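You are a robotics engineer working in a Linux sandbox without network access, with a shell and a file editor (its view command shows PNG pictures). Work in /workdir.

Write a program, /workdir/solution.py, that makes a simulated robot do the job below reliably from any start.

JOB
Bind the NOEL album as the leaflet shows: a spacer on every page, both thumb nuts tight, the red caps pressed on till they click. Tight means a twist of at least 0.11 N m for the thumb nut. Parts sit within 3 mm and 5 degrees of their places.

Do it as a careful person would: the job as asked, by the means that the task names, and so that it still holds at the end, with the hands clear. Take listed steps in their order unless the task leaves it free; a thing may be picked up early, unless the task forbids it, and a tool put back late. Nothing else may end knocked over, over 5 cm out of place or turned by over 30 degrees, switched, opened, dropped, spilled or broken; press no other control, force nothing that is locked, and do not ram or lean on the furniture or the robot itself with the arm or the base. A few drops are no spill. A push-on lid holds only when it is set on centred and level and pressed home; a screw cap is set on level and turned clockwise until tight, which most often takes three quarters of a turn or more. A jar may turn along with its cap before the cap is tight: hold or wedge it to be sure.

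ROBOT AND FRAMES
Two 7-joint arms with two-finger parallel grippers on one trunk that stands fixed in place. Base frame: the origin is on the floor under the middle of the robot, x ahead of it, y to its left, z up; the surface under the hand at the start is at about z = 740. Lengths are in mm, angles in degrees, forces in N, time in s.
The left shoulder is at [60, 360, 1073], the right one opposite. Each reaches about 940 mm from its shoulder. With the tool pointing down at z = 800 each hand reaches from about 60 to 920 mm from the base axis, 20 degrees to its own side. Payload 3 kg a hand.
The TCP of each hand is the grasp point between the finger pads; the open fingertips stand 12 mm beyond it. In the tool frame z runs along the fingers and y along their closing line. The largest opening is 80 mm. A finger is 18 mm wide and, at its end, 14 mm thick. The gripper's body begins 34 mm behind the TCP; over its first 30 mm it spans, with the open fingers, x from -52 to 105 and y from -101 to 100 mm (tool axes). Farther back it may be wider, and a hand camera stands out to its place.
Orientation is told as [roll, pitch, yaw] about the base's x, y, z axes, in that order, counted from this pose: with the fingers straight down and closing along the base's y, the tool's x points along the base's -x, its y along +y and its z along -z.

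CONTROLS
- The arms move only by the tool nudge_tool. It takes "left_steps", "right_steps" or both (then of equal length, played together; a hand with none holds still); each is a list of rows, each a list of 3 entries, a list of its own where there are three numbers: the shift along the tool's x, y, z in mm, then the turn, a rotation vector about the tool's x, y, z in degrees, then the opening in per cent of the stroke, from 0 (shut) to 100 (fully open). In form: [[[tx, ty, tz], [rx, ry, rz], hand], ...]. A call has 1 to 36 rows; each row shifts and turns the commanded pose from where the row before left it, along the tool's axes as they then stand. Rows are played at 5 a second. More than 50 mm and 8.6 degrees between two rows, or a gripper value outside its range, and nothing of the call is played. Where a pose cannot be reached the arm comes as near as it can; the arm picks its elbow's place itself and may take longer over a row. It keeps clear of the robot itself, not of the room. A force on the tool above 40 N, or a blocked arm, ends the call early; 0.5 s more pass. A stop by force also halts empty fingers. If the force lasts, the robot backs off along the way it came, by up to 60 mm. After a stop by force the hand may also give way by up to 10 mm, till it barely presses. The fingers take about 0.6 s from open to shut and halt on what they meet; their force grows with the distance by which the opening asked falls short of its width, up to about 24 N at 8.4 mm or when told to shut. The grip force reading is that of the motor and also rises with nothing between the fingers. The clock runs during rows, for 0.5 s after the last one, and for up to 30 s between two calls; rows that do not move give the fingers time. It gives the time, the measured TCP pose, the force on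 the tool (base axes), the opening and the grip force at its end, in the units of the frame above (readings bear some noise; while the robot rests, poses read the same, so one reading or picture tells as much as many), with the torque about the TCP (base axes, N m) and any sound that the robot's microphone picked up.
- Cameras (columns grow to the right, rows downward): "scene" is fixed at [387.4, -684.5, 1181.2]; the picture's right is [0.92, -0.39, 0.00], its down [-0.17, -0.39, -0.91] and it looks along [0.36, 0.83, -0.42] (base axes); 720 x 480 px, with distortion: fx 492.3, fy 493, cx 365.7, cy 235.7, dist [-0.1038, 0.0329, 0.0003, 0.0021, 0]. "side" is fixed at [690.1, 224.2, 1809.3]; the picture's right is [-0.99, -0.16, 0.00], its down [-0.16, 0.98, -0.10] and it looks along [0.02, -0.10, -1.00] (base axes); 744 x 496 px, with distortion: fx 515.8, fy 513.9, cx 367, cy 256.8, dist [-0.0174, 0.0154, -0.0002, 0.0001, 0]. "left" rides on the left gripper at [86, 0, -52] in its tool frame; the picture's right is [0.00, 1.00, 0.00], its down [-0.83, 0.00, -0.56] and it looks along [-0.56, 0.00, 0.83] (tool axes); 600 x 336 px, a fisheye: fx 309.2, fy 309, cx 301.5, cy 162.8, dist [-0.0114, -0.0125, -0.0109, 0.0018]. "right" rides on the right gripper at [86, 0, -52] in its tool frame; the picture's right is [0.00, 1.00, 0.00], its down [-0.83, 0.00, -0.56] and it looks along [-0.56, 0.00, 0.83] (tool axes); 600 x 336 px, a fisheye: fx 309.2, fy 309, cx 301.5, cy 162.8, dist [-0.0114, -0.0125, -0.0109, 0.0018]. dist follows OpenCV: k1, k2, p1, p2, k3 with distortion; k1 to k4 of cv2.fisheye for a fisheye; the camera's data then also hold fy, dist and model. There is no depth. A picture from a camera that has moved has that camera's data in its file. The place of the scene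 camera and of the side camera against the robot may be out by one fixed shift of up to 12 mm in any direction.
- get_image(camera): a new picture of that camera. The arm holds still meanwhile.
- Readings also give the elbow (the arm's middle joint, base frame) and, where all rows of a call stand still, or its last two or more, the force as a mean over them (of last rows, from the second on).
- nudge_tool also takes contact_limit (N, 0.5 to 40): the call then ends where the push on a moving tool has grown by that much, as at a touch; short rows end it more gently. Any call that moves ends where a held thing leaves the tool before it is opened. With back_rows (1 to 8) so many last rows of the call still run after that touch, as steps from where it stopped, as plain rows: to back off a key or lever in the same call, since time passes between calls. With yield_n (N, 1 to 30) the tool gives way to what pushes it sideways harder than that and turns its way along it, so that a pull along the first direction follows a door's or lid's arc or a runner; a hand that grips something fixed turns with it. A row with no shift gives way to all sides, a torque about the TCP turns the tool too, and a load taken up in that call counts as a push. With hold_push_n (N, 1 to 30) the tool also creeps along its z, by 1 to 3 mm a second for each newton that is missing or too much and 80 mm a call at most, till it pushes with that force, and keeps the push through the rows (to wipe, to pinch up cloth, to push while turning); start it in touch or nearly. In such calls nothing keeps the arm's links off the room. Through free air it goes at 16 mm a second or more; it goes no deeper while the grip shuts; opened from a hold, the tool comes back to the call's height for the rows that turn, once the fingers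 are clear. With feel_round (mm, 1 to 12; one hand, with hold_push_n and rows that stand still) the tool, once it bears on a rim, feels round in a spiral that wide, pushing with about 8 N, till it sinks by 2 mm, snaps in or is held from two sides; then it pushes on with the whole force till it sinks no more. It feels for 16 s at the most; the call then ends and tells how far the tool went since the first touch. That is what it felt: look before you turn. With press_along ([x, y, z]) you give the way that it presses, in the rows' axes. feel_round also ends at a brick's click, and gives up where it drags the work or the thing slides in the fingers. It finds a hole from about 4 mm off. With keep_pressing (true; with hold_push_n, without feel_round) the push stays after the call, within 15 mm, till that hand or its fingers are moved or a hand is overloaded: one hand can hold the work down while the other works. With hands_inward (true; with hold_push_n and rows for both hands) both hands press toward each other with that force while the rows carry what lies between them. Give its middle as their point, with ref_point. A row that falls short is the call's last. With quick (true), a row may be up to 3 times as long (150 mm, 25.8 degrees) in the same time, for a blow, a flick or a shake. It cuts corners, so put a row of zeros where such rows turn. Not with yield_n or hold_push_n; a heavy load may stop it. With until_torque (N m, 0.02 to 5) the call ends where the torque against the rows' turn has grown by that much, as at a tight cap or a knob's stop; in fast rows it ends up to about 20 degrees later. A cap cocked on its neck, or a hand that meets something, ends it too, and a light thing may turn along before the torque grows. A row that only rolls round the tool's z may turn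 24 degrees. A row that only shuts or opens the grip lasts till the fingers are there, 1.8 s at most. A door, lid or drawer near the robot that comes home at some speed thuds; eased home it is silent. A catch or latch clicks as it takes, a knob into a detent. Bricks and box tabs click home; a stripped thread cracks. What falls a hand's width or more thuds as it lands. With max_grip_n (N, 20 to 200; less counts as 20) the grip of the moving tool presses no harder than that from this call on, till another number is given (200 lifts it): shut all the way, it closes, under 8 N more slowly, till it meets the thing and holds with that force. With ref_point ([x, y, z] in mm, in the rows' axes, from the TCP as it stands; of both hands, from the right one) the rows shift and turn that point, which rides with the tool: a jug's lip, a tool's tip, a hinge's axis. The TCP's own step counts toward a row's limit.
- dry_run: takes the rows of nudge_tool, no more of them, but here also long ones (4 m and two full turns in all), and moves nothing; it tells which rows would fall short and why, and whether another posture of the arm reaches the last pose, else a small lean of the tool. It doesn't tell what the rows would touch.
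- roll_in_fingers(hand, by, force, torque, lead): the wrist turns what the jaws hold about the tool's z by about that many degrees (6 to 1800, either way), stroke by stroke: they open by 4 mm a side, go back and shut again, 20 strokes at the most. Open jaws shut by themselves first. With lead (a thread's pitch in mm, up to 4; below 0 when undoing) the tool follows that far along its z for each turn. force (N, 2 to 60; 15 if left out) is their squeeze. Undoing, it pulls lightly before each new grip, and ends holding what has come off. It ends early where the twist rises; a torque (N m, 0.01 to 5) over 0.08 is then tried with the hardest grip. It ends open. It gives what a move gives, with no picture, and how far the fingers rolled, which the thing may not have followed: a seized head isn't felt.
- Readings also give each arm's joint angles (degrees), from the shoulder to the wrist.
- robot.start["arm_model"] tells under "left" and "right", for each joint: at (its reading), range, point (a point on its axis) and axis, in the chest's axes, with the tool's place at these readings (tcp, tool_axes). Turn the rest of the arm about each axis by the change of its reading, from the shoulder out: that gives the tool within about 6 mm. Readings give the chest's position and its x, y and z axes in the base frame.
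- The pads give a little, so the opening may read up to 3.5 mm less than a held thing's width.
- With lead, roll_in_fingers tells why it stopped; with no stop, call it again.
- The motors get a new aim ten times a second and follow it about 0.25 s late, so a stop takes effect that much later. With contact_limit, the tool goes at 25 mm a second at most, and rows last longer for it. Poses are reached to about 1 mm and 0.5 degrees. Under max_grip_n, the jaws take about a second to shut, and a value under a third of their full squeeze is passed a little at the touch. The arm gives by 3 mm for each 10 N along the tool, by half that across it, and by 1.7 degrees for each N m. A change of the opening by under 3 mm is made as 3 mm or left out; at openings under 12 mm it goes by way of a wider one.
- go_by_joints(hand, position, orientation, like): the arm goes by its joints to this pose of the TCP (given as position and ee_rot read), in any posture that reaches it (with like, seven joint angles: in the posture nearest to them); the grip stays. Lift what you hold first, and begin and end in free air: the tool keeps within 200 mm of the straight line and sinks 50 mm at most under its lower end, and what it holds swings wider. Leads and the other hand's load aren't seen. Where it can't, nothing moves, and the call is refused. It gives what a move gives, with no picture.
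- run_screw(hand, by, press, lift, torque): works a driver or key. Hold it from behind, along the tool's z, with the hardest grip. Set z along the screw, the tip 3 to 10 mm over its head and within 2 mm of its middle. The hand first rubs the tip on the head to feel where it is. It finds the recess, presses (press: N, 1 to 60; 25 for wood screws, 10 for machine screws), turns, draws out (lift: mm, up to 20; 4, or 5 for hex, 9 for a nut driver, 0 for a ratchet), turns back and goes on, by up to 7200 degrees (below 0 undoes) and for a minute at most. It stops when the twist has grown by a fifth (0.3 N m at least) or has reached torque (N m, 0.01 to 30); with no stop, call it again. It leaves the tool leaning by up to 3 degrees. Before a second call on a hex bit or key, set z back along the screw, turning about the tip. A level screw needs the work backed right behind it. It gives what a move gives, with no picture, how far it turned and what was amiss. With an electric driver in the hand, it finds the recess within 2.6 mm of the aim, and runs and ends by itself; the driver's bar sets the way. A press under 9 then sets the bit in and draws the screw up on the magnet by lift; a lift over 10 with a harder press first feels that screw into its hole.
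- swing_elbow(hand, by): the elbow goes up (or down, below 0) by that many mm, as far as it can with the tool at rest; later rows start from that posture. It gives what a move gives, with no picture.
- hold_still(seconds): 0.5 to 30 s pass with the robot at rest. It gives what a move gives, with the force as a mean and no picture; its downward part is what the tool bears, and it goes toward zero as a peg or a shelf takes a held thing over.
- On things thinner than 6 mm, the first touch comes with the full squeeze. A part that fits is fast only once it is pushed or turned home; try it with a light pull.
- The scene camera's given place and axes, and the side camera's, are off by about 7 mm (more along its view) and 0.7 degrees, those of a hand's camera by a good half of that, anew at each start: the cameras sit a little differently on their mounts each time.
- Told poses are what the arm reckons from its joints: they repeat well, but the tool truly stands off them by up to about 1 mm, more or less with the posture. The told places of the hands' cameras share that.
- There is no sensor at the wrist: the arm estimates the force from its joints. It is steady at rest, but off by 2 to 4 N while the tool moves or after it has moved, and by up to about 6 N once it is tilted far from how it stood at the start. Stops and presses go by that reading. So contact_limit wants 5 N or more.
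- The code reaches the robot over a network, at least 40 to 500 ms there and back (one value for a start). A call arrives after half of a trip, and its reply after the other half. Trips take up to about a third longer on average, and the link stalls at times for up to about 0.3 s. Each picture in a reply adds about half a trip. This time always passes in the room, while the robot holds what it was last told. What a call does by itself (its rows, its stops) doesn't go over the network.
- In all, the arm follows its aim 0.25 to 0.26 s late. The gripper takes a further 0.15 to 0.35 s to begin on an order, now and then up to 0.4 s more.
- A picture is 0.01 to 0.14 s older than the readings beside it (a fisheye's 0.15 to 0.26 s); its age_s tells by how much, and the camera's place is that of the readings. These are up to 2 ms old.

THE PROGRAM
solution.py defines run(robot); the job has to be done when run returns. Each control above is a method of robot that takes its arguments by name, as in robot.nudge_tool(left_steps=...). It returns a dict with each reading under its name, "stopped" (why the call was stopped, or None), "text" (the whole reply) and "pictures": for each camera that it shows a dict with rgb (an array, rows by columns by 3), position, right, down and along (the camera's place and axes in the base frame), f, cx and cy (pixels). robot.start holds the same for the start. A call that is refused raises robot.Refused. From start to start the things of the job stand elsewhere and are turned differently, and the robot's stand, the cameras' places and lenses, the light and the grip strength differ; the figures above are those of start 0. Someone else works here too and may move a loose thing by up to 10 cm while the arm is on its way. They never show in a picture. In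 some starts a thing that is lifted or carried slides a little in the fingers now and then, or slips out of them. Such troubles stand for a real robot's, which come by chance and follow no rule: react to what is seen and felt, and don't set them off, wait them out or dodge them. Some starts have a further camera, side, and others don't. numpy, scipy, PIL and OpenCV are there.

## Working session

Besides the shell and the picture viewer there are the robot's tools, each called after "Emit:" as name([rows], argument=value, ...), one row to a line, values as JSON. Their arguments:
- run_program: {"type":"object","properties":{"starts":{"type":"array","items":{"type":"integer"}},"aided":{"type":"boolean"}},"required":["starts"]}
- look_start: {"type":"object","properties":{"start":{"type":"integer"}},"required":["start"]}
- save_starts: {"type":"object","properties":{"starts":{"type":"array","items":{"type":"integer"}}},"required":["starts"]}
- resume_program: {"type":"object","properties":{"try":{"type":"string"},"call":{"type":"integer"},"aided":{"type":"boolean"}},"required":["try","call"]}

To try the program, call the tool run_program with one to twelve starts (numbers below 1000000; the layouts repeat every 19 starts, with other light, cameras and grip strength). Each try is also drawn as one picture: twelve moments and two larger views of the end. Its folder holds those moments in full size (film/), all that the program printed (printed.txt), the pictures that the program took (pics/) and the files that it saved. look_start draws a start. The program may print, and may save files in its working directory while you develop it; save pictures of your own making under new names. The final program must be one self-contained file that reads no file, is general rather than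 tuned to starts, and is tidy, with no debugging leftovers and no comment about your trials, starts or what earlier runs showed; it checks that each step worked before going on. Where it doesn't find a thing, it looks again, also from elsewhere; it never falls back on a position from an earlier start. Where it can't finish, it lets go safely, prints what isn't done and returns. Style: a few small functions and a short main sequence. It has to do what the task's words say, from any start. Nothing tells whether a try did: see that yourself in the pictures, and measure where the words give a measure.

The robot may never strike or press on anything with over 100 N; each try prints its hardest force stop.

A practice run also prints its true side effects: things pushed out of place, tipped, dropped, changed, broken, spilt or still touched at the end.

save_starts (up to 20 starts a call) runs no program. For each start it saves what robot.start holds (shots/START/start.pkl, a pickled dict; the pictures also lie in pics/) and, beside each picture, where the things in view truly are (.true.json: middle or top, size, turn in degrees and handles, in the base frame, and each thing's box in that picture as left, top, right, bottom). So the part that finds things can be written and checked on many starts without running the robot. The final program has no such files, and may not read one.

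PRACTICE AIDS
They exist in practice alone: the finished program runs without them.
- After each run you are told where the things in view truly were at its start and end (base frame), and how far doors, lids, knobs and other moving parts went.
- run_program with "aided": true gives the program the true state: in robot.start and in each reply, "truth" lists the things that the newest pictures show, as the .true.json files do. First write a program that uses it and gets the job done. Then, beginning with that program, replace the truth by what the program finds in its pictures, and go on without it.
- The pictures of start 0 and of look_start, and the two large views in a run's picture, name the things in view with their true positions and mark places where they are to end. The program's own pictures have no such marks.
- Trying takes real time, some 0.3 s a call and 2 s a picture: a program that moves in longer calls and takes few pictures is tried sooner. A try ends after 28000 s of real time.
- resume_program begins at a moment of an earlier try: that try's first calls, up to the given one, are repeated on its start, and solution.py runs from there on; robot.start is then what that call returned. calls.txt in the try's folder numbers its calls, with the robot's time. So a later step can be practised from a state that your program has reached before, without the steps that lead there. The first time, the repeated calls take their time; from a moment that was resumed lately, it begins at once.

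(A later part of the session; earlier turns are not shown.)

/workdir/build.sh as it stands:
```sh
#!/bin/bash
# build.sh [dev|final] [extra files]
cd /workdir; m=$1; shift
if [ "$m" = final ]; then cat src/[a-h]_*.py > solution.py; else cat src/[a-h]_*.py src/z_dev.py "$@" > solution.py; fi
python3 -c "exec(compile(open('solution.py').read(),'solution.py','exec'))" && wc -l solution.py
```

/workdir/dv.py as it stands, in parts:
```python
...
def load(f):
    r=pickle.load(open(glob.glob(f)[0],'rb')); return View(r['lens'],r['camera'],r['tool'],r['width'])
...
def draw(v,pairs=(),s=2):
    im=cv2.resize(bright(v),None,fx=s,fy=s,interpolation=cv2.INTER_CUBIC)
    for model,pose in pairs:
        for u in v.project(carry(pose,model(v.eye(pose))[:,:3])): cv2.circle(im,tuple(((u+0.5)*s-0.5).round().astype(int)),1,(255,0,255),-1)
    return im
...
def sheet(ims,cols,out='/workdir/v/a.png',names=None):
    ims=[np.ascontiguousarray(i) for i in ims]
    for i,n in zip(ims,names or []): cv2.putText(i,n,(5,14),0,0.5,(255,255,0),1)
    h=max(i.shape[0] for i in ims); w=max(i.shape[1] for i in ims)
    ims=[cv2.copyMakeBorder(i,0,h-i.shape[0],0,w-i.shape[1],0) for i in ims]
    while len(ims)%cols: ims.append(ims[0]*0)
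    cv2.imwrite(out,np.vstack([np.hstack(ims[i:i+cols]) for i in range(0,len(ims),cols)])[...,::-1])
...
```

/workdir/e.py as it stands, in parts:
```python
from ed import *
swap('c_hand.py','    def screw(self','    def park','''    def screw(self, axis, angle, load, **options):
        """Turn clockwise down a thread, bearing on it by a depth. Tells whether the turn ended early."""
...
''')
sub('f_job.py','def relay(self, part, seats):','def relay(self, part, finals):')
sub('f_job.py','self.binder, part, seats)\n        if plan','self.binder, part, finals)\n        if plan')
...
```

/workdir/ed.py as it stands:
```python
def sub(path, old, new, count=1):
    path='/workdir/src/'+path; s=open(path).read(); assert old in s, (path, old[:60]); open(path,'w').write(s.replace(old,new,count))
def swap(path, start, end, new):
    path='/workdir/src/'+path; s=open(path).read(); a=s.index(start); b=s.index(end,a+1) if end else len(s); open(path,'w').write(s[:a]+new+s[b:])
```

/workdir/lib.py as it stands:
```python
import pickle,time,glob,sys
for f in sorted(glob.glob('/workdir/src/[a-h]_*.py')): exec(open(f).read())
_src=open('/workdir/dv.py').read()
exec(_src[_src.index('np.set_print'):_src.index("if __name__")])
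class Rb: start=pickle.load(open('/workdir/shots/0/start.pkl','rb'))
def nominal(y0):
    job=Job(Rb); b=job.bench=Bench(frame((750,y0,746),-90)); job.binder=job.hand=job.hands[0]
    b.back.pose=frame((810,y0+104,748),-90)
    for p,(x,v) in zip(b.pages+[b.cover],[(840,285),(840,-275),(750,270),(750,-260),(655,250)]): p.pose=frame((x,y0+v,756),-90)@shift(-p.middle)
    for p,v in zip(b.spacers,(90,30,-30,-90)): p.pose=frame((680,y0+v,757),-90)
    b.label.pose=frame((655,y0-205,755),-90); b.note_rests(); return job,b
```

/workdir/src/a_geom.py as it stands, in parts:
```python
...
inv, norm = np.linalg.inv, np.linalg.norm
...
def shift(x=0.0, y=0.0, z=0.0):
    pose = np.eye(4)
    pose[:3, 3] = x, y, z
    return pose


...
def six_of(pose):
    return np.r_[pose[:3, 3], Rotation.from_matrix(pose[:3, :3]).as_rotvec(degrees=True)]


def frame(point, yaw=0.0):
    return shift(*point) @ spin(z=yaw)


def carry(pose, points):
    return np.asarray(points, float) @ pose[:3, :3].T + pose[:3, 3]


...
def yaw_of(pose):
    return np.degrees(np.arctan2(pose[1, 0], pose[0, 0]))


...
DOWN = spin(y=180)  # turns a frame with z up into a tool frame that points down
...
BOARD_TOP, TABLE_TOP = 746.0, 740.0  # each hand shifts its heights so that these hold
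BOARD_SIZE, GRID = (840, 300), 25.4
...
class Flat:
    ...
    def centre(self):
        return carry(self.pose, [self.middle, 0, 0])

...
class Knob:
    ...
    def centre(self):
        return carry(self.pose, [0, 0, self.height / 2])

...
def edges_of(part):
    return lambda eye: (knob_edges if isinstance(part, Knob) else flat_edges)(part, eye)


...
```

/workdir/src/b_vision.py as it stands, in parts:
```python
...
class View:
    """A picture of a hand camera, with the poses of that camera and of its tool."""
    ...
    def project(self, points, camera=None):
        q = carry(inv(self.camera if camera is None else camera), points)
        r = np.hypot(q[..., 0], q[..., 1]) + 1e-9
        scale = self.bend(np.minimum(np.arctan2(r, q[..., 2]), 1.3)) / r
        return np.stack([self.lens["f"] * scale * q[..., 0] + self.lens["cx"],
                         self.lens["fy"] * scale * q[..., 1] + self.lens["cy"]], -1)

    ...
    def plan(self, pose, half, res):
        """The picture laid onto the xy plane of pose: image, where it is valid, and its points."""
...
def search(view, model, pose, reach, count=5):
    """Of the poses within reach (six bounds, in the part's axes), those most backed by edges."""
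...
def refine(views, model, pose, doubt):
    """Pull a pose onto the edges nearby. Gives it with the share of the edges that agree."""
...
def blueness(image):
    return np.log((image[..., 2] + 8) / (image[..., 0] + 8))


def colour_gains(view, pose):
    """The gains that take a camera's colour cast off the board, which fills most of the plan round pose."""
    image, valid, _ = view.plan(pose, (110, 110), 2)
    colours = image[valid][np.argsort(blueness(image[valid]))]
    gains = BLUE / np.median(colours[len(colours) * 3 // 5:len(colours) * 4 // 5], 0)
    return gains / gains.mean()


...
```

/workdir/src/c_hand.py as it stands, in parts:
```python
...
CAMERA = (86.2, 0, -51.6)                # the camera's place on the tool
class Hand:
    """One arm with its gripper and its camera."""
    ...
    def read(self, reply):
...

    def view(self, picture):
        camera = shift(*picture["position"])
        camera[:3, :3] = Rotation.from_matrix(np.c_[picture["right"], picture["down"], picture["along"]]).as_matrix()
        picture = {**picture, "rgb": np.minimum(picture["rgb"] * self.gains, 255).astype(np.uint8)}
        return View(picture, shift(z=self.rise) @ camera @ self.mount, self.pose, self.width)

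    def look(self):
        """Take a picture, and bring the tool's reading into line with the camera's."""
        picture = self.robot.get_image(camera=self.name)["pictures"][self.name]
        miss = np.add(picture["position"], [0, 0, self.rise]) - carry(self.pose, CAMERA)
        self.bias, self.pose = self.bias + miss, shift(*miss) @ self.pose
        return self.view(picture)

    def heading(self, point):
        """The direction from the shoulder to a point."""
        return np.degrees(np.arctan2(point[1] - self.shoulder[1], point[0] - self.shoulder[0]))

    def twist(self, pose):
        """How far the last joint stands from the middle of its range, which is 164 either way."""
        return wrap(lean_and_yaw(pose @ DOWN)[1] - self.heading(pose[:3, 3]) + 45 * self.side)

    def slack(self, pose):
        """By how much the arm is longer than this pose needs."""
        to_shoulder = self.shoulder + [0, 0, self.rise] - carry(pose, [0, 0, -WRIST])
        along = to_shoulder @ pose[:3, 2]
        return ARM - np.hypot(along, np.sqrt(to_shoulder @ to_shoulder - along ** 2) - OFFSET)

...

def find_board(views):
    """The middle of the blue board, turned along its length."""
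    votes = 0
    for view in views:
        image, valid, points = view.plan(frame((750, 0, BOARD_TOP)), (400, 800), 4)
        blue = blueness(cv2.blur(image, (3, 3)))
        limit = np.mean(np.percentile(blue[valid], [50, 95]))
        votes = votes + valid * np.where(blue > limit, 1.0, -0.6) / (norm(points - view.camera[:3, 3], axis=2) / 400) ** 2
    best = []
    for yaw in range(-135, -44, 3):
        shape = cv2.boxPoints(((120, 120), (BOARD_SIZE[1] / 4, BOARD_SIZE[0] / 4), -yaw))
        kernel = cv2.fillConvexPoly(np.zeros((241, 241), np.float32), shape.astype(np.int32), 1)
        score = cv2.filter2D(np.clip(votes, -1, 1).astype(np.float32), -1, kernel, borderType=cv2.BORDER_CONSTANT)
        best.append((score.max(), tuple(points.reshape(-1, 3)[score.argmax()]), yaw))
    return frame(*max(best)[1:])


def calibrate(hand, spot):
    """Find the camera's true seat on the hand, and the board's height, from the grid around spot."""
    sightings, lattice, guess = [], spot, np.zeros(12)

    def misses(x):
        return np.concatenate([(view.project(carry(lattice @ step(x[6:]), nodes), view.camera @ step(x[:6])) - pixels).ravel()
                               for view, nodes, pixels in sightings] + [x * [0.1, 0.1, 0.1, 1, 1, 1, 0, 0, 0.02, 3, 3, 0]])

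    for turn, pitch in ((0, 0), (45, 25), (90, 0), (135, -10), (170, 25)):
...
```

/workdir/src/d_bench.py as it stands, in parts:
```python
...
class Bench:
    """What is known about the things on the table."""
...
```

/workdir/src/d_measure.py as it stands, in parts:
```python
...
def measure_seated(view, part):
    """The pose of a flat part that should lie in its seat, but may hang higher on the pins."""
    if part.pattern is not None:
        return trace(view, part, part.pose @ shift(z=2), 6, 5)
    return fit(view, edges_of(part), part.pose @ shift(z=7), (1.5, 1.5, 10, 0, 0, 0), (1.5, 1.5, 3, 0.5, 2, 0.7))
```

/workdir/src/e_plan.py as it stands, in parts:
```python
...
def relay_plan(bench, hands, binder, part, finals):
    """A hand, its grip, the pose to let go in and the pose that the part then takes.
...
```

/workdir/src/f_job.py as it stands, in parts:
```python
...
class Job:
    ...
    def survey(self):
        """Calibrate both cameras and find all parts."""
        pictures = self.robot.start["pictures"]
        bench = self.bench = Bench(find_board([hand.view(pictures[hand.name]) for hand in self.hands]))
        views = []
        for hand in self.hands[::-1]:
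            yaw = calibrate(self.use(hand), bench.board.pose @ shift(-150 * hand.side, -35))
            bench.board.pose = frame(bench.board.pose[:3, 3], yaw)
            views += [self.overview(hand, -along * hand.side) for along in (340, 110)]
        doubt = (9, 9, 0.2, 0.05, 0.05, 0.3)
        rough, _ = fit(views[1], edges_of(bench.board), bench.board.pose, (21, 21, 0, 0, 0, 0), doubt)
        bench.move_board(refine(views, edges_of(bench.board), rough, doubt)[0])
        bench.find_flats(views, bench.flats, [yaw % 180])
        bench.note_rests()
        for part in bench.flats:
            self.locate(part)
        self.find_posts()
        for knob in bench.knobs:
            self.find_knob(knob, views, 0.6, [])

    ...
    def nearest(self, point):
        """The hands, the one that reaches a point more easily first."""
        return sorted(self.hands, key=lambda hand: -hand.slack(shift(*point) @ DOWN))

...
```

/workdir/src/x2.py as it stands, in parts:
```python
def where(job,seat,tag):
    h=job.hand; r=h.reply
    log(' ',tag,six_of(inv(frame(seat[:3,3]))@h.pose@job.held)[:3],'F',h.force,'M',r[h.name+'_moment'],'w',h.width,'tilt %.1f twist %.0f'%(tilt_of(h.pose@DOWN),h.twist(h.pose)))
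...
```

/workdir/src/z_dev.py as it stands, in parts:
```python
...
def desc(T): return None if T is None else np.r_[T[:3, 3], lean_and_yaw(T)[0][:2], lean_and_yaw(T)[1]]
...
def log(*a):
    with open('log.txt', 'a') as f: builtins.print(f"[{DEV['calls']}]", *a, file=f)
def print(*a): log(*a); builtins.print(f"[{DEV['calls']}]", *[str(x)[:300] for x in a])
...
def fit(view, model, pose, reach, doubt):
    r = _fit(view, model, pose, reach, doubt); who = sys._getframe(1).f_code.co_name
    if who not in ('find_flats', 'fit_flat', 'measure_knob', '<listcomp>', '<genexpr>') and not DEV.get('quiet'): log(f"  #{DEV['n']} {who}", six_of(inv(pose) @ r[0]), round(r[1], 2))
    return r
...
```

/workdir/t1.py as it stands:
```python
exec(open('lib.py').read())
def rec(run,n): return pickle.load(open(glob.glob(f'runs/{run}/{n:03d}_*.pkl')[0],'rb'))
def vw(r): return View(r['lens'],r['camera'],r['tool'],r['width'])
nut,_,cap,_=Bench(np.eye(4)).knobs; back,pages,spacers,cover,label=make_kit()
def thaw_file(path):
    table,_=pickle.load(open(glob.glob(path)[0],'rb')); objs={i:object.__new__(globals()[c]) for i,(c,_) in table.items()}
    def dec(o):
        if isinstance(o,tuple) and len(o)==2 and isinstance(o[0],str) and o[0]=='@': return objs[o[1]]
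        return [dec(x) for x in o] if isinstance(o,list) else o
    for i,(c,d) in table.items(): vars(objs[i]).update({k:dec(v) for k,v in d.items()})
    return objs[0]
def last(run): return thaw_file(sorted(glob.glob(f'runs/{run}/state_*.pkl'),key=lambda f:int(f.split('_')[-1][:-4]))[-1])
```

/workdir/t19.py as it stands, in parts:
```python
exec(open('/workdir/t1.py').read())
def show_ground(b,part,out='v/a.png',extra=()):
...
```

```bash
cd /workdir && cat > t20.py <<'EOF'
exec(open('/workdir/t1.py').read())
ims=[]
for n in (102,103):
    r=rec('022_start43',n); v=vw(r); sp=spacers[0]
    sp.pose=[p for k,p in r['poses'] if k=='spacer' and p is not None]; sp.pose=max(sp.pose,key=lambda p:p[2,3])
    pose,a=measure_seated(v,sp); seat=sp.pose@shift(1); p2,a2=refine([v],edges_of(sp),seat,(1,1,1,.5,1,.7)); print(six_of(inv(sp.pose)@pose),a,six_of(inv(sp.pose)@p2),a2)
    c=v.project(sp.pose[:3,3][None])[0].astype(int)*3
    for P in ([],[(edges_of(sp),pose)],[(edges_of(sp),p2)]): ims.append(draw(v,P,3)[max(0,c[1]-170):c[1]+170,c[0]-280:c[0]+280])
sheet(ims,3)
EOF
python3 t20.py
```

```text
[-3.05  1.56  4.02  0.05  1.35 -0.12] 0.5430180344286922 [ 0.59 -0.21 -0.2   0.17 -0.56 -0.27] 0.508400835800907
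[-3.83  2.08  5.86  0.    1.78  0.03] 0.6153182944665537 [ 0.3   0.55  0.32 -0.01 -0.42 -0.1 ] 0.5390710921051173
```

View /workdir/v/a.png

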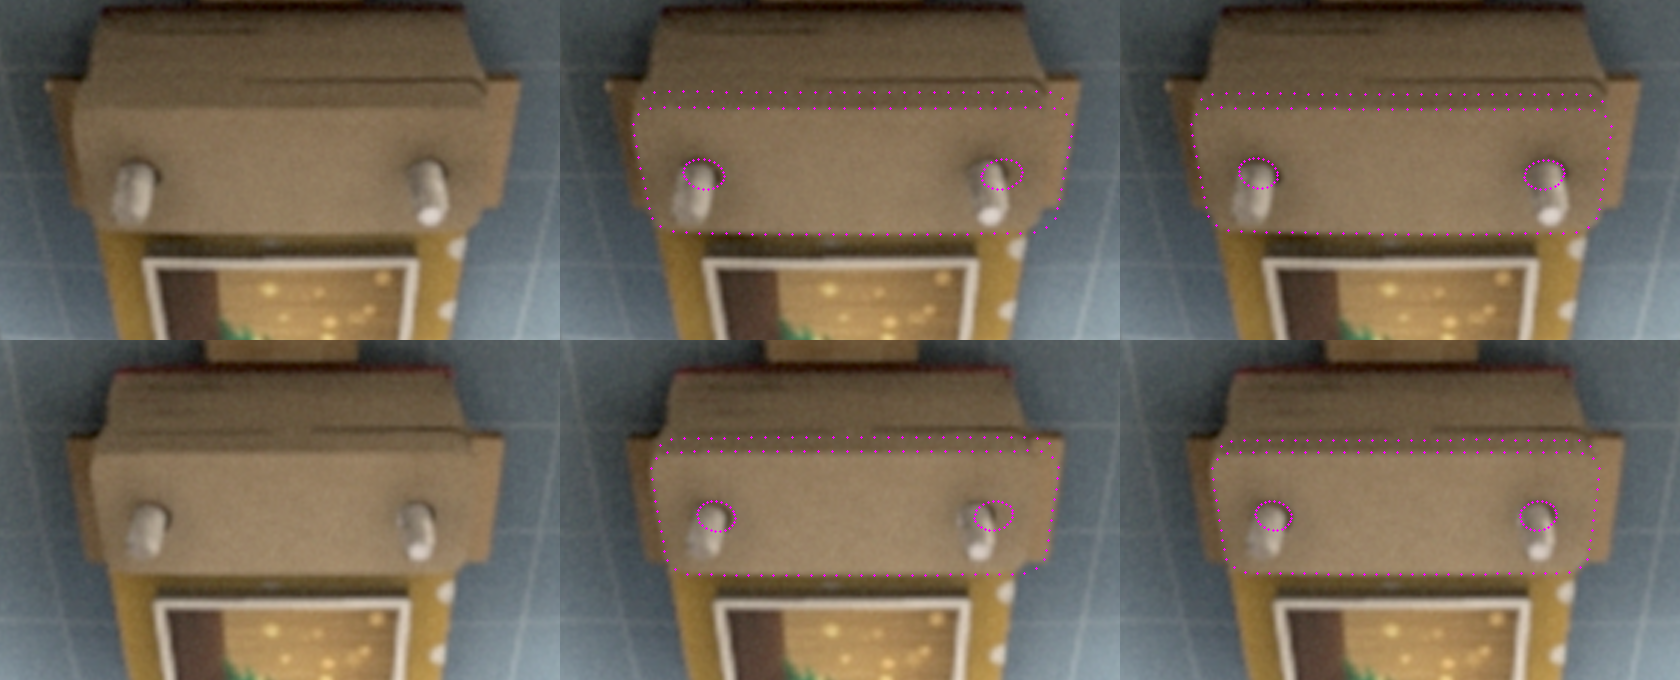

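```bash
cd /workdir && grep -h "follow_board" runs/022_start39/log.txt | cut -c1-100 | head -12; cat > t21.py <<'EOF'
exec(open('/workdir/t1.py').read())
ims=[]
import re
ns=[int(m.group(1)) for l in open('runs/022_start39/log.txt') if (m:=re.search(r'#(\d+) follow_board',l))]
for n in ns[1:5]:
    r=rec('022_start39',n); v=vw(r); B=Bench(dict(r['poses'])['board']).board
    pose,a=fit(v,edges_of(B),B.pose,(15,15,0,0,0,2),(9,9,.2,.05,.05,1)); ims.append(draw(v,[(edges_of(B),pose)],1))
sheet(ims,2)
job=thaw_file('runs/022_start54/state_141.pkl'); b=job.bench; k=min(b.nuts,key=lambda k:abs(k.centre[1]+129))
h,g,rel,st=relay_plan(b,job.nearest(k.centre),job.binder,k,[])
for T in (k.pose@g,rel@g): print(h.name,desc(T@DOWN),h.twist(T),h.slack(T))
EOF
python3 t21.py; python3 - <<'EOF'
import json,glob
print(open('/workdir/runs/022_start54/printed.txt').read()[:0])
EOF
ls runs/022_start54 | grep -v pkl
```

```text
[58]   #24 follow_board [-14.74  -0.27  -0.29   0.01  -0.02  -0.06] 0.8
[58]   follow_board [ 748.8  -155.76  746.      0.      0.    -90.13]
[80]   #31 follow_board [ 0.18 -0.05 -0.37  0.01 -0.02 -0.03] 0.79
[80]   follow_board [ 748.75 -155.93  746.      0.      0.    -90.16]
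[187]   #59 follow_board [-0.09 -0.11 -0.4   0.01 -0.02  0.04] 0.78
[187]   follow_board [ 748.63 -155.85  746.      0.      0.    -90.12]
[204]   #65 follow_board [-14.08   1.46  -0.18   0.01   0.    -0.04] 0.63
[204]   follow_board [ 750.12 -141.77  746.      0.      0.    -90.16]
[210]   #67 follow_board [-4.52 -0.36 -0.19  0.01  0.    0.07] 0.63
[210]   follow_board [ 749.78 -137.25  746.      0.      0.    -90.1 ]
[237]   #75 follow_board [18.97 -1.46 -0.34  0.01 -0.02 -0.04] 0.8
[237]   follow_board [ 748.28 -156.22  746.      0.      0.    -90.14]
right [ 728.47 -128.94  760.75    0.     -0.     45.  ] -19.06122045108779 91.00879862480076
right [ 628.65 -233.7   760.5     0.     -0.     45.  ] -12.515864864932325 213.48480054075458

calls.txt
film
film.png
log.txt
pics
printed.txt
solution.py
```

View /workdir/v/a.png

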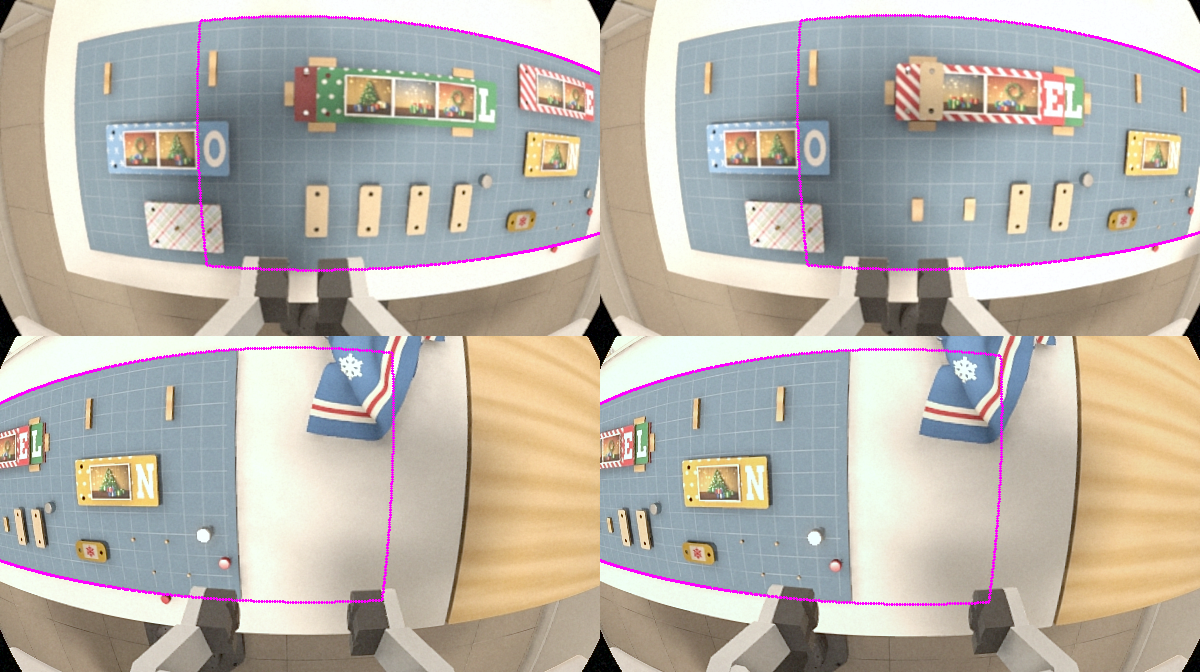

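```bash
cd /workdir && ls shots | tr '\n' ' '; echo; for d in runs/02[0-2]_start*; do echo -n "$d: "; grep -m1 " survey \[" $d/log.txt | cut -c20-90; done; ls runs/022_start39/pics | head -5
```

```text
0 1 10 11 12 13 14 15 16 17 18 2 3 4 5 6 7 8 9 
runs/020_start20: -3.64 -3.74 -0.4   0.01 -0.03 -0.02] 0.96
runs/020_start22:  2.52 -3.16 -0.65  0.03 -0.09  0.08] 0.91
runs/020_start23: -3.24 -3.74 -0.6   0.02 -0.07  0.12] 0.92
runs/020_start25:  5.14 -0.51 -0.37  0.    0.06 -0.53] 0.96
runs/020_start26: -0.49 -4.12 -0.6   0.02 -0.06  0.07] 0.92
runs/020_start27: -0.94 -7.79 -0.54  0.02 -0.01 -0.02] 0.95
runs/020_start28:  0.6  -4.88 -0.61  0.01 -0.03  0.01] 0.93
runs/020_start29:  0.7   4.05 -0.46  0.   -0.02 -0.14] 0.96
runs/020_start31: -6.45  0.47 -0.64  0.01 -0.1   0.6 ] 0.93
runs/020_start33:  0.88 -7.52 -0.37  0.02 -0.01 -0.09] 0.96
runs/020_start34:  1.26  3.2  -0.45  0.01 -0.04  0.16] 0.95
runs/020_start36: -3.35 -2.65 -0.42  0.02 -0.03  0.1 ] 0.96
runs/021_start20: -2.75 -4.44 -0.48  0.02 -0.07 -0.07] 0.94
runs/021_start22:  3.18 -3.31 -0.5   0.02 -0.1   0.4 ] 0.93
runs/021_start27: -1.85 -7.35 -0.32  0.01  0.03 -0.18] 0.97
runs/021_start28:  0.35 -5.76 -0.74  0.02 -0.03 -0.04] 0.91
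runs/021_start29:  1.16  3.74 -0.43  0.   -0.03 -0.03] 0.96
runs/021_start31: -7.02  0.7  -0.66  0.01 -0.08  0.15] 0.93
runs/022_start38: -0.49 -3.34 -0.62  0.02 -0.02 -0.51] 0.93
runs/022_start39: -19.93  -4.74  -0.2    0.01  -0.02   0.09] 0.65
runs/022_start40:  2.3  -3.32 -0.64  0.01 -0.09 -0.31] 0.93
runs/022_start43:  3.3  -7.38 -0.6   0.02 -0.04  0.23] 0.95
runs/022_start49: -0.2   5.76 -0.36  0.01  0.01  0.  ] 0.96
runs/022_start51: -4.18 -4.33 -0.62  0.02 -0.05 -0.13] 0.91
runs/022_start52: -0.49 -4.28 -0.44  0.01 -0.01  0.2 ] 0.96
runs/022_start54: -7.86 -1.71 -0.41  0.01 -0.03 -0.11] 0.95
000_left.json
000_left.png
000_right.json
000_right.png
000_scene.json
```

Emit:
save_starts(starts=[39,100,101,102,103,104,105,106,107,108,109,110,111,112,113,114,115,116,117,118])

```text
shots/39: start.pkl, pics/000_scene.true.json, pics/000_right.true.json, pics/000_left.true.json, pics/000_side.true.json
shots/100: start.pkl, pics/000_scene.true.json, pics/000_right.true.json, pics/000_left.true.json, pics/000_side.true.json
shots/101: start.pkl, pics/000_scene.true.json, pics/000_right.true.json, pics/000_left.true.json, pics/000_side.true.json
shots/102: start.pkl, pics/000_scene.true.json, pics/000_right.true.json, pics/000_left.true.json, pics/000_side.true.json
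shots/103: start.pkl, pics/000_scene.true.json, pics/000_right.true.json, pics/000_left.true.json, pics/000_side.true.json
shots/104: start.pkl, pics/000_scene.true.json, pics/000_right.true.json, pics/000_left.true.json, pics/000_side.true.json
shots/105: start.pkl, pics/000_scene.true.json, pics/000_right.true.json, pics/000_left.true.json, pics/000_side.true.json
shots/106: start.pkl, pics/000_scene.true.json, pics/000_right.true.json, pics/000_left.true.json, pics/000_side.true.json
shots/107: start.pkl, pics/000_scene.true.json, pics/000_right.true.json, pics/000_left.true.json, pics/000_side.true.json
shots/108: start.pkl, pics/000_scene.true.json, pics/000_right.true.json, pics/000_left.true.json, pics/000_side.true.json
shots/109: start.pkl, pics/000_scene.true.json, pics/000_right.true.json, pics/000_left.true.json, pics/000_side.true.json
shots/110: start.pkl, pics/000_scene.true.json, pics/000_right.true.json, pics/000_left.true.json, pics/000_side.true.json
shots/111: start.pkl, pics/000_scene.true.json, pics/000_right.true.json, pics/000_left.true.json, pics/000_side.true.json
shots/112: start.pkl, pics/000_scene.true.json, pics/000_right.true.json, pics/000_left.true.json, pics/000_side.true.json
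shots/113: start.pkl, pics/000_scene.true.json, pics/000_right.true.json, pics/000_left.true.json, pics/000_side.true.json
shots/114: start.pkl, pics/000_scene.true.json, pics/000_right.true.json, pics/000_left.true.json, pics/000_side.true.json
shots/115: start.pkl, pics/000_scene.true.json, pics/000_right.true.json, pics/000_left.true.json, pics/000_side.true.json
shots/116: start.pkl, pics/000_scene.true.json, pics/000_right.true.json, pics/000_left.true.json, pics/000_side.true.json
shots/117: start.pkl, pics/000_scene.true.json, pics/000_right.true.json, pics/000_left.true.json, pics/000_side.true.json
shots/118: start.pkl, pics/000_scene.true.json, pics/000_right.true.json, pics/000_left.true.json, pics/000_side.true.json
```

```bash
cd /workdir && cat > t22.py <<'EOF'
exec(open('/workdir/t1.py').read())
Y0={0:135,2:135,3:135,10:135,18:135,14:85,5:-15}
ims=[]
for d in sorted(glob.glob('shots/*'),key=lambda d:int(d[6:])):
    s=int(d[6:])
    class R: start=pickle.load(open(d+'/start.pkl','rb'))
    hs=[Hand(R,'left'),Hand(R,'right')]; views=[h.view(R.start['pictures'][h.name]) for h in hs]
    p=find_board(views); e=p[:2,3]-[750,Y0.get(s%19,35)]
    print(s,e.round(),round(yaw_of(p)+90),end=' | ')
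    if s==39 or abs(e).max()>15: ims+=[v.rgb.astype(np.uint8) for v in views]
sheet(ims[:6],2)
EOF
python3 t22.py
```

```text
0 [4. 1.] 0 | 1 [-4.  5.] 0 | 2 [4. 5.] 0 | 3 [0. 5.] 0 | 4 [0. 1.] 0 | 5 [ 8. -1.] 0 | 6 [0. 1.] 0 | 7 [  8. -11.] 0 | 8 [4. 1.] 0 | 9 [-4.  9.] 0 | 10 [4. 5.] 0 | 11 [4. 1.] 0 | 12 [ 0. -3.] 0 | 13 [0. 5.] 0 | 14 [ 8. -5.] 0 | 15 [8. 5.] 0 | 16 [ 0. -7.] 0 | 17 [ 4. -3.] 0 | 18 [4. 5.] 0 | 39 [   4. -223.] 0 | 100 [-4. -5.] 0 | 101 [0. 5.] 0 | 102 [0. 5.] 0 | 103 [4. 5.] 0 | 104 [0. 5.] 0 | 105 [8. 1.] 0 | 106 [0. 1.] 0 | 107 [4. 1.] 0 | 108 [12.  1.] 0 | 109 [8. 3.] 0 | 110 [ 0. -7.] 0 | 111 [ 0. -3.] 0 | 112 [4. 1.] 0 | 113 [0. 1.] 0 | 114 [4. 1.] 0 | 115 [0. 1.] 0 | 116 [0. 5.] 0 | 117 [0. 5.] 0 | 118 [ 0. -3.] 0 | 
```

View /workdir/v/a.png

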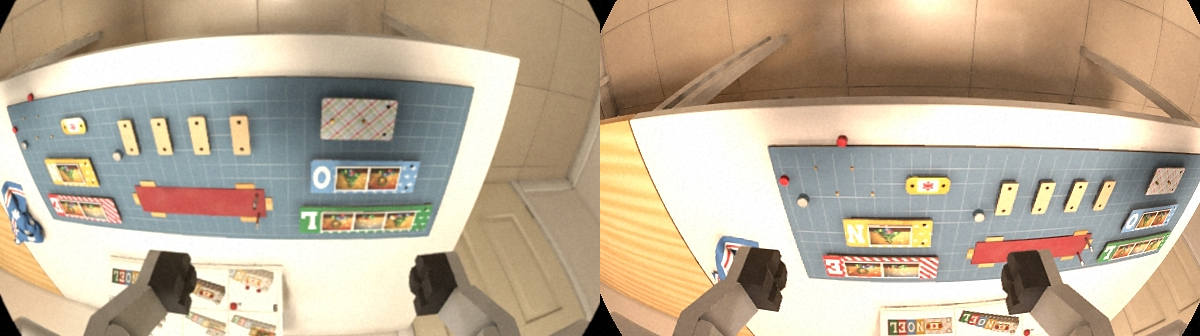

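```bash
cd /workdir && cat > /tmp/e5.py <<'EOF'
from ed import *
sub('c_hand.py', '''        blue = blueness(cv2.blur(image, (3, 3)))
        limit = np.mean(np.percentile(blue[valid], [50, 95]))
        votes = votes + valid * np.where(blue > limit, 1.0, -0.6) / (norm(points - view.camera[:3, 3], axis=2) / 400) ** 2
''', '''        image = cv2.blur(image, (3, 3))
        bluest = valid & (blueness(image) >= np.percentile(blueness(image)[valid], 88))
        ratios = np.log((image + 8) / (np.median(image[bluest], 0) + 8))
        alike = (np.ptp(ratios, axis=2) < 0.17) & (np.abs(ratios.mean(2)) < 0.45)
        votes = votes + valid * np.where(alike, 1.0, -0.6) / (norm(points - view.camera[:3, 3], axis=2) / 400) ** 2
''')
sub('f_job.py', '''        pictures = self.robot.start["pictures"]
        bench = self.bench = Bench(find_board([hand.view(pictures[hand.name]) for hand in self.hands]))
''', '''        bench = self.bench = Bench(find_board([hand.look() for hand in self.hands]))
''')
sub('f_job.py', '''        rough, _ = fit(views[1], edges_of(bench.board), bench.board.pose, (21, 21, 0, 0, 0, 0), doubt)''',
'''        rough, _ = fit(views[1], edges_of(bench.board), frame(find_board(views)[:3, 3], yaw), (21, 21, 0, 0, 0, 0), doubt)''')
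swap('c_hand.py', '''    def view(self, picture):''', '''    def heading(''', '''    def look(self):
        """Take a picture, and bring the tool's reading into line with the camera's."""
        picture = self.robot.get_image(camera=self.name)["pictures"][self.name]
        camera = shift(*np.add(picture["position"], [0, 0, self.rise]))
        camera[:3, :3] = Rotation.from_matrix(np.c_[picture["right"], picture["down"], picture["along"]]).as_matrix()
        miss = camera[:3, 3] - carry(self.pose, CAMERA)
        self.bias, self.pose = self.bias + miss, shift(*miss) @ self.pose
        picture = {**picture, "rgb": np.minimum(picture["rgb"] * self.gains, 255).astype(np.uint8)}
        return View(picture, camera @ self.mount, self.pose, self.width)

''')
EOF
python3 /tmp/e5.py; cat > t22.py <<'EOF'
exec(open('/workdir/t1.py').read())
Y0={0:135,2:135,3:135,10:135,18:135,14:85,5:-15}
rng=np.random.default_rng(0); worst=[]
for d in sorted(glob.glob('shots/*'),key=lambda d:int(d[6:])):
    s=int(d[6:])
    class R:
        start=pickle.load(open(d+'/start.pkl','rb'))
        def get_image(camera): return R.start
    es=[]
    for k in range(4):
        hs=[Hand(R,'left'),Hand(R,'right')]
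        for h in hs: h.gains=np.exp(rng.normal(0,.07,3)+rng.normal(0,.2))**(k>0)
        p=find_board([h.look() for h in hs]); es.append(int(abs(p[:2,3]-[750,Y0.get(s%19,35)]).max()))
    print(s,*es,end=' | ')
print()
for d in sorted(glob.glob('runs/02[0-2]_start*')):
    s=int(d.split('start')[1]); views=[vw(pickle.load(open(f,'rb'))) for f in sorted(glob.glob(d+'/*_overview.pkl'))[:4]]
    p=find_board(views); print(s,(p[:2,3]-[750,Y0.get(s%19,35)]).round(),end=' ')
EOF
python3 t22.py
```

```text
0 4 4 4 4 | 1 9 5 9 9 | 2 9 5 9 9 | 3 5 5 11 5 | 4 5 4 5 5 | 5 8 8 8 8 | 6 5 5 1 1 | 7 11 11 247 11 | 8 4 5 4 4 | 9 9 9 9 9 | 10 5 5 5 107 | 11 4 4 4 4 | 12 3 207 3 3 | 13 5 5 5 5 | 14 12 12 12 12 | 15 8 8 8 8 | 16 7 7 7 7 | 17 4 4 4 199 | 18 8 8 8 4 | 39 239 247 239 251 | 100 5 5 5 5 | 101 9 9 9 9 | 102 5 5 5 5 | 103 8 247 243 247 | 104 9 9 9 9 | 105 8 8 8 4 | 106 5 5 5 5 | 107 8 8 8 8 | 108 12 12 12 12 | 109 8 8 8 8 | 110 7 7 227 7 | 111 7 7 7 4 | 112 4 3 4 28 | 113 1 1 1 1 | 114 4 4 4 4 | 115 4 4 4 223 | 116 5 5 5 5 | 117 5 5 5 5 | 118 4 251 4 255 | 
20 [ 0. -3.] 22 [ 0. -7.] 23 [ 0. -3.] 25 [ 0. -3.] 26 [ 0. -3.] 27 [ 0. -3.] 28 [-4. -3.] 29 [8. 5.] 31 [ 0. -3.] 33 [ 0. -5.] 34 [ 0. -3.] 36 [ 0. -3.] 20 [ 4. -3.] 22 [ 0. -7.] 27 [ 0. -3.] 28 [-4. -3.] 29 [8. 5.] 31 [ 0. -3.] 38 [ 0. -3.] 39 [0. 5.] 40 [-4. -3.] 43 [ 0. -5.] 49 [ 4. -7.] 51 [-4. -3.] 52 [ 0. -1.] 54 [-4. -3.] 
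```

```bash
cd /workdir && cat > /tmp/e6.py <<'EOF'
from ed import *
sub('c_hand.py', '''        bluest = valid & (blueness(image) >= np.percentile(blueness(image)[valid], 88))
        ratios = np.log((image + 8) / (np.median(image[bluest], 0) + 8))
''', '''        colours = image[valid]
        merit = blueness(colours) - 0.5 * np.maximum(np.log((colours.mean(1) + 8) / np.percentile(colours.mean(1) + 8, 30)), 0)
        ratios = np.log((image + 8) / (np.median(colours[merit >= np.percentile(merit, 90)], 0) + 8))
''')
EOF
python3 /tmp/e6.py; python3 t22.py
```

```text
0 4 4 4 4 | 1 9 5 9 9 | 2 9 9 9 9 | 3 5 5 11 5 | 4 5 1 5 5 | 5 8 8 8 8 | 6 5 5 5 1 | 7 15 15 243 11 | 8 5 5 5 4 | 9 9 9 9 9 | 10 5 5 5 79 | 11 4 4 4 4 | 12 3 20 3 3 | 13 5 5 5 5 | 14 12 12 12 12 | 15 8 8 8 8 | 16 7 7 7 7 | 17 4 4 4 199 | 18 8 8 8 8 | 39 239 239 239 247 | 100 5 5 5 5 | 101 9 9 9 9 | 102 5 5 5 5 | 103 8 235 235 8 | 104 9 8 9 9 | 105 8 8 8 4 | 106 5 5 5 5 | 107 8 8 8 8 | 108 12 12 12 12 | 109 8 8 8 8 | 110 7 7 227 7 | 111 7 7 7 4 | 112 4 3 4 28 | 113 1 1 1 1 | 114 4 4 4 4 | 115 4 4 4 223 | 116 5 5 5 5 | 117 5 5 5 5 | 118 4 239 4 239 | 
20 [ 0. -3.] 22 [-4. -7.] 23 [ 0. -3.] 25 [ 0. -3.] 26 [ 0. -3.] 27 [ 0. -3.] 28 [-4. -3.] 29 [8. 5.] 31 [ 0. -3.] 33 [ 0. -5.] 34 [-4. -3.] 36 [ 0. -3.] 20 [ 0. -3.] 22 [ 0. -7.] 27 [ 0. -3.] 28 [-4. -3.] 29 [8. 5.] 31 [-4. -3.] 38 [ 0. -3.] 39 [0. 5.] 40 [-4. -3.] 43 [-4. -1.] 49 [ 4. -3.] 51 [-4. -3.] 52 [-4. -1.] 54 [ 0. -3.] 
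```

```bash
cd /workdir && cat > t23.py <<'EOF'
exec(open('/workdir/t1.py').read())
class R:
    start=pickle.load(open('shots/39/start.pkl','rb'))
    def get_image(camera): return R.start
ims=[]
for n in ('left','right'):
    view=Hand(R,n).look(); image, valid, points = view.plan(frame((750, 0, BOARD_TOP)), (400, 800), 4)
    image = cv2.blur(image, (3, 3)); colours = image[valid]
    merit = blueness(colours) - 0.5 * np.maximum(np.log((colours.mean(1) + 8) / np.percentile(colours.mean(1) + 8, 30)), 0)
    own=np.median(colours[merit >= np.percentile(merit, 90)], 0); print(own,np.percentile(blueness(colours),[50,80,88,95,99]),image[100,200],image[100,130],image[100,60])
    ratios = np.log((image + 8) / (own + 8)); alike = (np.ptp(ratios, axis=2) < 0.17) & (np.abs(ratios.mean(2)) < 0.45)
    ims+=[(image*valid[...,None]).astype(np.uint8),np.repeat((valid*(80+175*alike))[...,None],3,2).astype(np.uint8)]
sheet(ims,2)
EOF
python3 t23.py
```

```text
[121.07 141.07 149.3 ] [-0.11  0.05  0.15  0.16  0.4 ] [146.02 167.44 174.11] [253.47 251.74 222.46] [0. 0. 0.]
[155.83 164.52 167.15] [-0.18 -0.    0.04  0.07  0.08] [173.81 181.76 183.53] [251.97 249.48 210.76] [253.74 254.14 244.74]
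```

View /workdir/v/a.png

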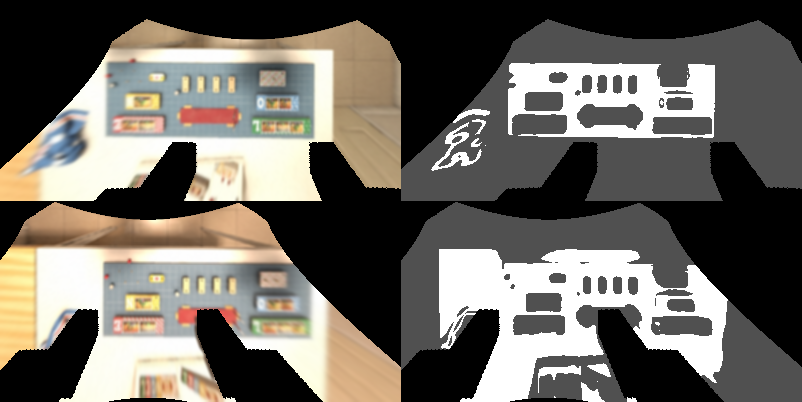

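```bash
cd /workdir && cat > /tmp/e7.py <<'EOF'
from ed import *
sub('c_hand.py', '''(np.abs(ratios.mean(2)) < 0.45)''', '''(np.abs(ratios.mean(2) + 0.1) < 0.35) & (image.max(2) < 240)''')
EOF
python3 /tmp/e7.py; python3 t22.py
```

```text
0 4 4 4 4 | 1 9 5 9 9 | 2 9 5 9 923 | 3 333 329 337 333 | 4 5 1 5 5 | 5 8 8 8 8 | 6 5 5 5 697 | 7 15 15 357 15 | 8 5 5 5 4 | 9 9 9 9 9 | 10 5 5 5 4 | 11 4 4 4 4 | 12 3 3 4 3 | 13 5 5 5 689 | 14 12 12 12 545 | 15 8 8 8 8 | 16 7 7 7 7 | 17 4 4 4 4 | 18 8 8 8 4 | 39 3 4 3 3 | 100 5 5 5 5 | 101 9 9 9 9 | 102 5 5 5 5 | 103 8 8 8 8 | 104 393 393 393 377 | 105 8 8 8 4 | 106 5 5 5 5 | 107 8 8 8 8 | 108 369 369 369 369 | 109 8 8 8 8 | 110 3 3 9 3 | 111 3 3 3 3 | 112 4 3 4 749 | 113 1 1 1 1 | 114 4 4 4 4 | 115 4 4 4 3 | 116 5 5 5 5 | 117 5 5 5 5 | 118 4 4 4 377 | 
20 [-4. -3.] 22 [-4. -7.] 23 [ 0. -3.] 25 [-4. -3.] 26 [-4. -3.] 27 [ 0. -3.] 28 [-4. -3.] 29 [ 400. -827.] 31 [ 0. -3.] 33 [-4. -5.] 34 [-4. -3.] 36 [ 0. -3.] 20 [-4. -3.] 22 [ 0. -7.] 27 [ 0. -3.] 28 [-4. -3.] 29 [ 400. -755.] 31 [-4. -3.] 38 [ 0. -3.] 39 [-4.  5.] 40 [-4. -3.] 43 [-4. -1.] 49 [ 8. -3.] 51 [-4. -3.] 52 [-4. -1.] 54 [-4. -3.] 
```

```bash
cd /workdir && cat > /tmp/e8.py <<'EOF'
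from ed import *
swap('c_hand.py', 'def find_board(views):', 'def calibrate(', '''def find_board(views):
    """The middle of the board, which is bluer and darker than the table round it, turned along its length."""
    votes = weights = 0
    for view in views:
        image, valid, points = view.plan(frame((750, 0, BOARD_TOP)), (400, 800), 4)
        merit = 2 * blueness(image) - np.log(image.mean(2) + 8)
        merit = np.clip((merit - np.percentile(merit[valid], 30)) / np.ptp(np.percentile(merit[valid], [30, 90])), 0, 1)
        weight = valid / norm(points - view.camera[:3, 3], axis=2) ** 2
        votes, weights = votes + weight * (merit - 0.4), weights + weight
    best = []
    for yaw in range(-135, -44, 3):
        inner, whole, outer = (cv2.fillConvexPoly(np.zeros((261, 261), np.float32), cv2.boxPoints(
            ((130, 130), np.add(BOARD_SIZE[::-1], rim) / 4, -yaw)).round().astype(np.int32), 1) for rim in (-60, 0, 60))
        kernel = 2 * whole - inner - outer + 0.2 * whole
        score = cv2.filter2D((votes / (weights + 1e-12)).astype(np.float32), -1, kernel, borderType=cv2.BORDER_CONSTANT)
        best.append((score.max(), tuple(points.reshape(-1, 3)[score.argmax()]), yaw))
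    return frame(*max(best)[1:])


''')
EOF
python3 /tmp/e8.py; python3 t22.py
```

```text
0 1 1 1 1 | 1 5 5 5 5 | 2 5 5 5 5 | 3 4 4 4 4 | 4 4 1 4 4 | 5 5 5 5 5 | 6 1 1 1 1 | 7 4 4 11 7 | 8 7 7 3 7 | 9 8 8 8 8 | 10 1 1 1 3 | 11 4 4 3 4 | 12 4 4 1 4 | 13 4 4 4 1 | 14 8 8 8 8 | 15 4 4 4 4 | 16 4 4 4 4 | 17 1 1 1 1 | 18 1 1 1 4 | 39 3 3 3 4 | 100 4 4 4 4 | 101 7 4 7 7 | 102 4 4 4 4 | 103 4 4 4 4 | 104 11 1 11 11 | 105 4 4 4 4 | 106 7 7 7 4 | 107 4 4 4 4 | 108 8 8 8 8 | 109 4 4 4 4 | 110 4 4 3 4 | 111 7 7 7 7 | 112 7 3 3 57 | 113 3 3 3 4 | 114 7 7 7 7 | 115 1 1 1 1 | 116 4 4 4 4 | 117 4 4 4 4 | 118 3 3 3 3 | 
20 [0. 1.] 22 [ 0. -3.] 23 [0. 1.] 25 [0. 1.] 26 [0. 1.] 27 [0. 1.] 28 [0. 1.] 29 [0. 1.] 31 [0. 1.] 33 [0. 3.] 34 [0. 1.] 36 [0. 1.] 20 [ 0. -3.] 22 [ 0. -3.] 27 [0. 1.] 28 [0. 1.] 29 [0. 1.] 31 [0. 1.] 38 [0. 1.] 39 [0. 1.] 40 [ 0. -3.] 43 [ 0. -1.] 49 [0. 1.] 51 [0. 1.] 52 [ 0. -1.] 54 [0. 1.] 
```

```bash
cd /workdir && cat > src/x7.py <<'EOF'
def experiment(robot):
    print(robot.start['text'][:1500].replace('\n',' | ')[:290])
    r=robot.nudge_tool(right_steps=[[[0,0,-11],[0,0,0],0],[[0,0,-11],[0,0,0],0],[[0,0,0],[0,0,0],0],[[0,0,0],[0,0,0],0]])
    builtins.print(r['text'][:1500])
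EOF
./build.sh dev src/x7.py
```

```text
1847 solution.py
```

Emit:
resume_program(try="022_start54", call=132)

```text
start 54: the program ran to its end; ended at 238 s after 1 calls; force stops 0; side effects: alb nut1 is still touched; picture: runs/024_start54/film.png
truly, at the start (base frame, mm): album page middle [840.0, 320.0, 756.0], turned -90.0 degrees; spacer strip middle [680.0, 125.0, 755.0], turned -90.0 degrees; album page middle [840.0, -240.0, 756.0], turned -90.0 degrees; spacer strip middle [680.0, 65.0, 755.0], turned -90.0 degrees; album page middle [750.0, 305.0, 756.0], turned -90.0 degrees; spacer strip middle [680.0, 5.0, 755.0], turned -90.0 degrees; album page middle [750.0, -225.0, 756.0], turned -90.0 degrees; spacer strip middle [680.0, -55.0, 755.0], turned -90.0 degrees; plaid front cover middle [655.0, 285.0, 758.0], turned -90.0 degrees; label plate middle [655.0, -170.0, 754.0], turned -90.0 degrees; thumb nut middle [602.0, -378.0, 752.0], turned -31.0 degrees; brad cap middle [696.0, -152.0, 750.0], turned 20.0 degrees; thumb nut middle [730.0, -129.0, 752.0], turned -91.0 degrees; brad cap middle [740.0, -90.0, 750.0], turned -137.0 degrees; project board middle [750.0, 35.0, 746.0], turned -90.0 degrees; album back cover middle [810.0, 35.0, 765.0], turned -90.0 degrees
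truly, at the end (base frame, mm): album page middle [810.0, 36.0, 752.0], turned -90.0 degrees; spacer strip middle [811.0, 138.0, 753.0], turned -90.0 degrees; album page middle [701.0, -23.0, 758.0], turned -92.0 degrees; spacer strip middle [681.0, 66.0, 758.0], turned -90.0 degrees; album page middle [750.0, 305.0, 756.0], turned -90.0 degrees; spacer strip middle [681.0, 5.0, 758.0], turned -89.0 degrees; album page middle [750.0, -225.0, 756.0], turned -90.0 degrees; spacer strip middle [685.0, -56.0, 757.0], turned -92.0 degrees; plaid front cover middle [655.0, 285.0, 758.0], turned -90.0 degrees; label plate middle [655.0, -170.0, 754.0], turned -90.0 degrees; thumb nut middle [602.0, -378.0, 752.0], turned -31.0 degrees; brad cap middle [696.0, -152.0, 750.0], turned 20.0 degrees; thumb nut middle [727.0, -130.0, 765.0], turned -92.0 degrees; brad cap middle [632.0, 201.0, 750.0], turned 104.0 degrees; project board middle [750.0, 35.0, 746.0], turned -90.0 degrees; album back cover middle [810.0, 34.0, 765.0], turned -90.0 degrees
[0] taken
time: 238.1
left_position: [557.7, 419.1, 897.4]
left_ee_rot: [-0.1, -0.4, -29.8]
left_force: [-0.8, -2.3, 0.3]
left_mean force: [-0.67, -2.33, 0.32]
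left_moment: [0.18, -0.01, -0.01]
left_width: 70.2
left_grasp_force: 0.1
left_joint angles: [-9.8, 8.3, 2.9, 137.3, -0.1, 34.2, -36.6]
left_elbow: [186.0, 377.1, 1374.0]
right_position: [726.8, -129.4, 774.3]
right_ee_rot: [0.0, 0.0, 45.1]
right_force: [-1.2, -0.4, -1.4]
right_mean force: [-1.38, -0.84, -1.03]
right_moment: [0.09, 0.02, -0.19]
right_width: 16.0
right_grasp_force: 42.0
right_joint angles: [8.6, 51.8, 12.6, 86.3, -14.3, 43.5, -18.1]
right_elbow: [351.8, -297.1, 1204.9]
right joints allow a turn about the tool's z of: [170.0, -210.0]
chest position: [-0.1, -0.0, 1073.1]
chest axes: [[1.0, 0.0, 0.0], [0.0, 1.0, 0.0], [0.0, 0.0, 1.0]]
```

```bash
cd /workdir && awk -F'[][]' '$2>=99 && $2<=109' runs/022_start54/log.txt | cut -c1-100 | head -18; cat > t24.py <<'EOF'
exec(open('/workdir/t1.py').read())
f=sorted(glob.glob('runs/022_start54/*_close_up.pkl'))
r=[pickle.load(open(x,'rb')) for x in f]; k=[i for i,x in enumerate(f) if int(x.split('/')[-1][:3])>33][0]; print(f[k]); r=r[k]
n=int(f[k].split('/')[-1][:3]); P=dict(r['poses'])['page E']; print(desc(P))
o=rec('022_start54',n-1)
sheet([draw(vw(o),[(edges_of(pages[1]),P)],2)[:, 200:1000],draw(vw(r),[(edges_of(pages[1]),P)],2)[:, 200:1000]],2)
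EOF
python3 t24.py
```

```text
[99]   INJECTED DROP page E row 8 of 14 [685.75  74.74 775.97  -0.1   -0.23 -90.09]
[99] Mishap: injected drop
[99] recover right 
[103]   #34 follow_board [-0.14 -0.43 -0.38  0.01  0.01  0.02] 0.93
[103]   follow_board [749.07  36.24 746.     0.     0.   -90.09]
[109]   #37 measure_flat [ 2.59  3.98  6.38 -0.44 -0.82 -0.63] 0.53
[109]   #37 measure_flat [  5.06 -10.59 -13.37 -11.51  -0.35  -0.88] 0.58
[109]   #37 measure_flat [ 3.32  4.46 15.83  4.28  4.04 -2.28] 0.45
[109]   #37 measure_flat [ 4.78 -2.02 -1.04 -5.58 -1.36  0.14] 0.47
[109]   #37 measure_flat [-2.7   0.73  1.51  3.26 -1.74  0.01] 0.56
[109]   #37 measure_flat [-2.65  1.01  1.59 -3.63 -1.66  0.07] 0.56
[109]   #37 measure_flat [ 2.66  4.3   5.64 -0.91 -1.19 -0.  ] 0.5
[109]   #37 measure_flat [-2.57  1.66 -4.01  3.45 -1.56 -0.1 ] 0.56
[109]   #37 measure_flat [ 2.72  3.53  1.5   3.12 -1.67  0.14] 0.57
[109]   #37 measure_flat [-0.66  5.19  3.3  -2.47  0.64 -0.89] 0.49
[109]   #37 measure_flat [ 0.09 -1.1   5.66  7.26 -0.23  0.67] 0.57
[109]   located page E [702.82 -99.79 740.38  -1.16 -13.52  89.21] near [685.76 -33.39 782.95]
[109] stack page E right t=192.8 real=270
runs/022_start54/037_close_up.pkl
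[ 692.28 -104.36  759.47   -1.42    5.     89.85]
```

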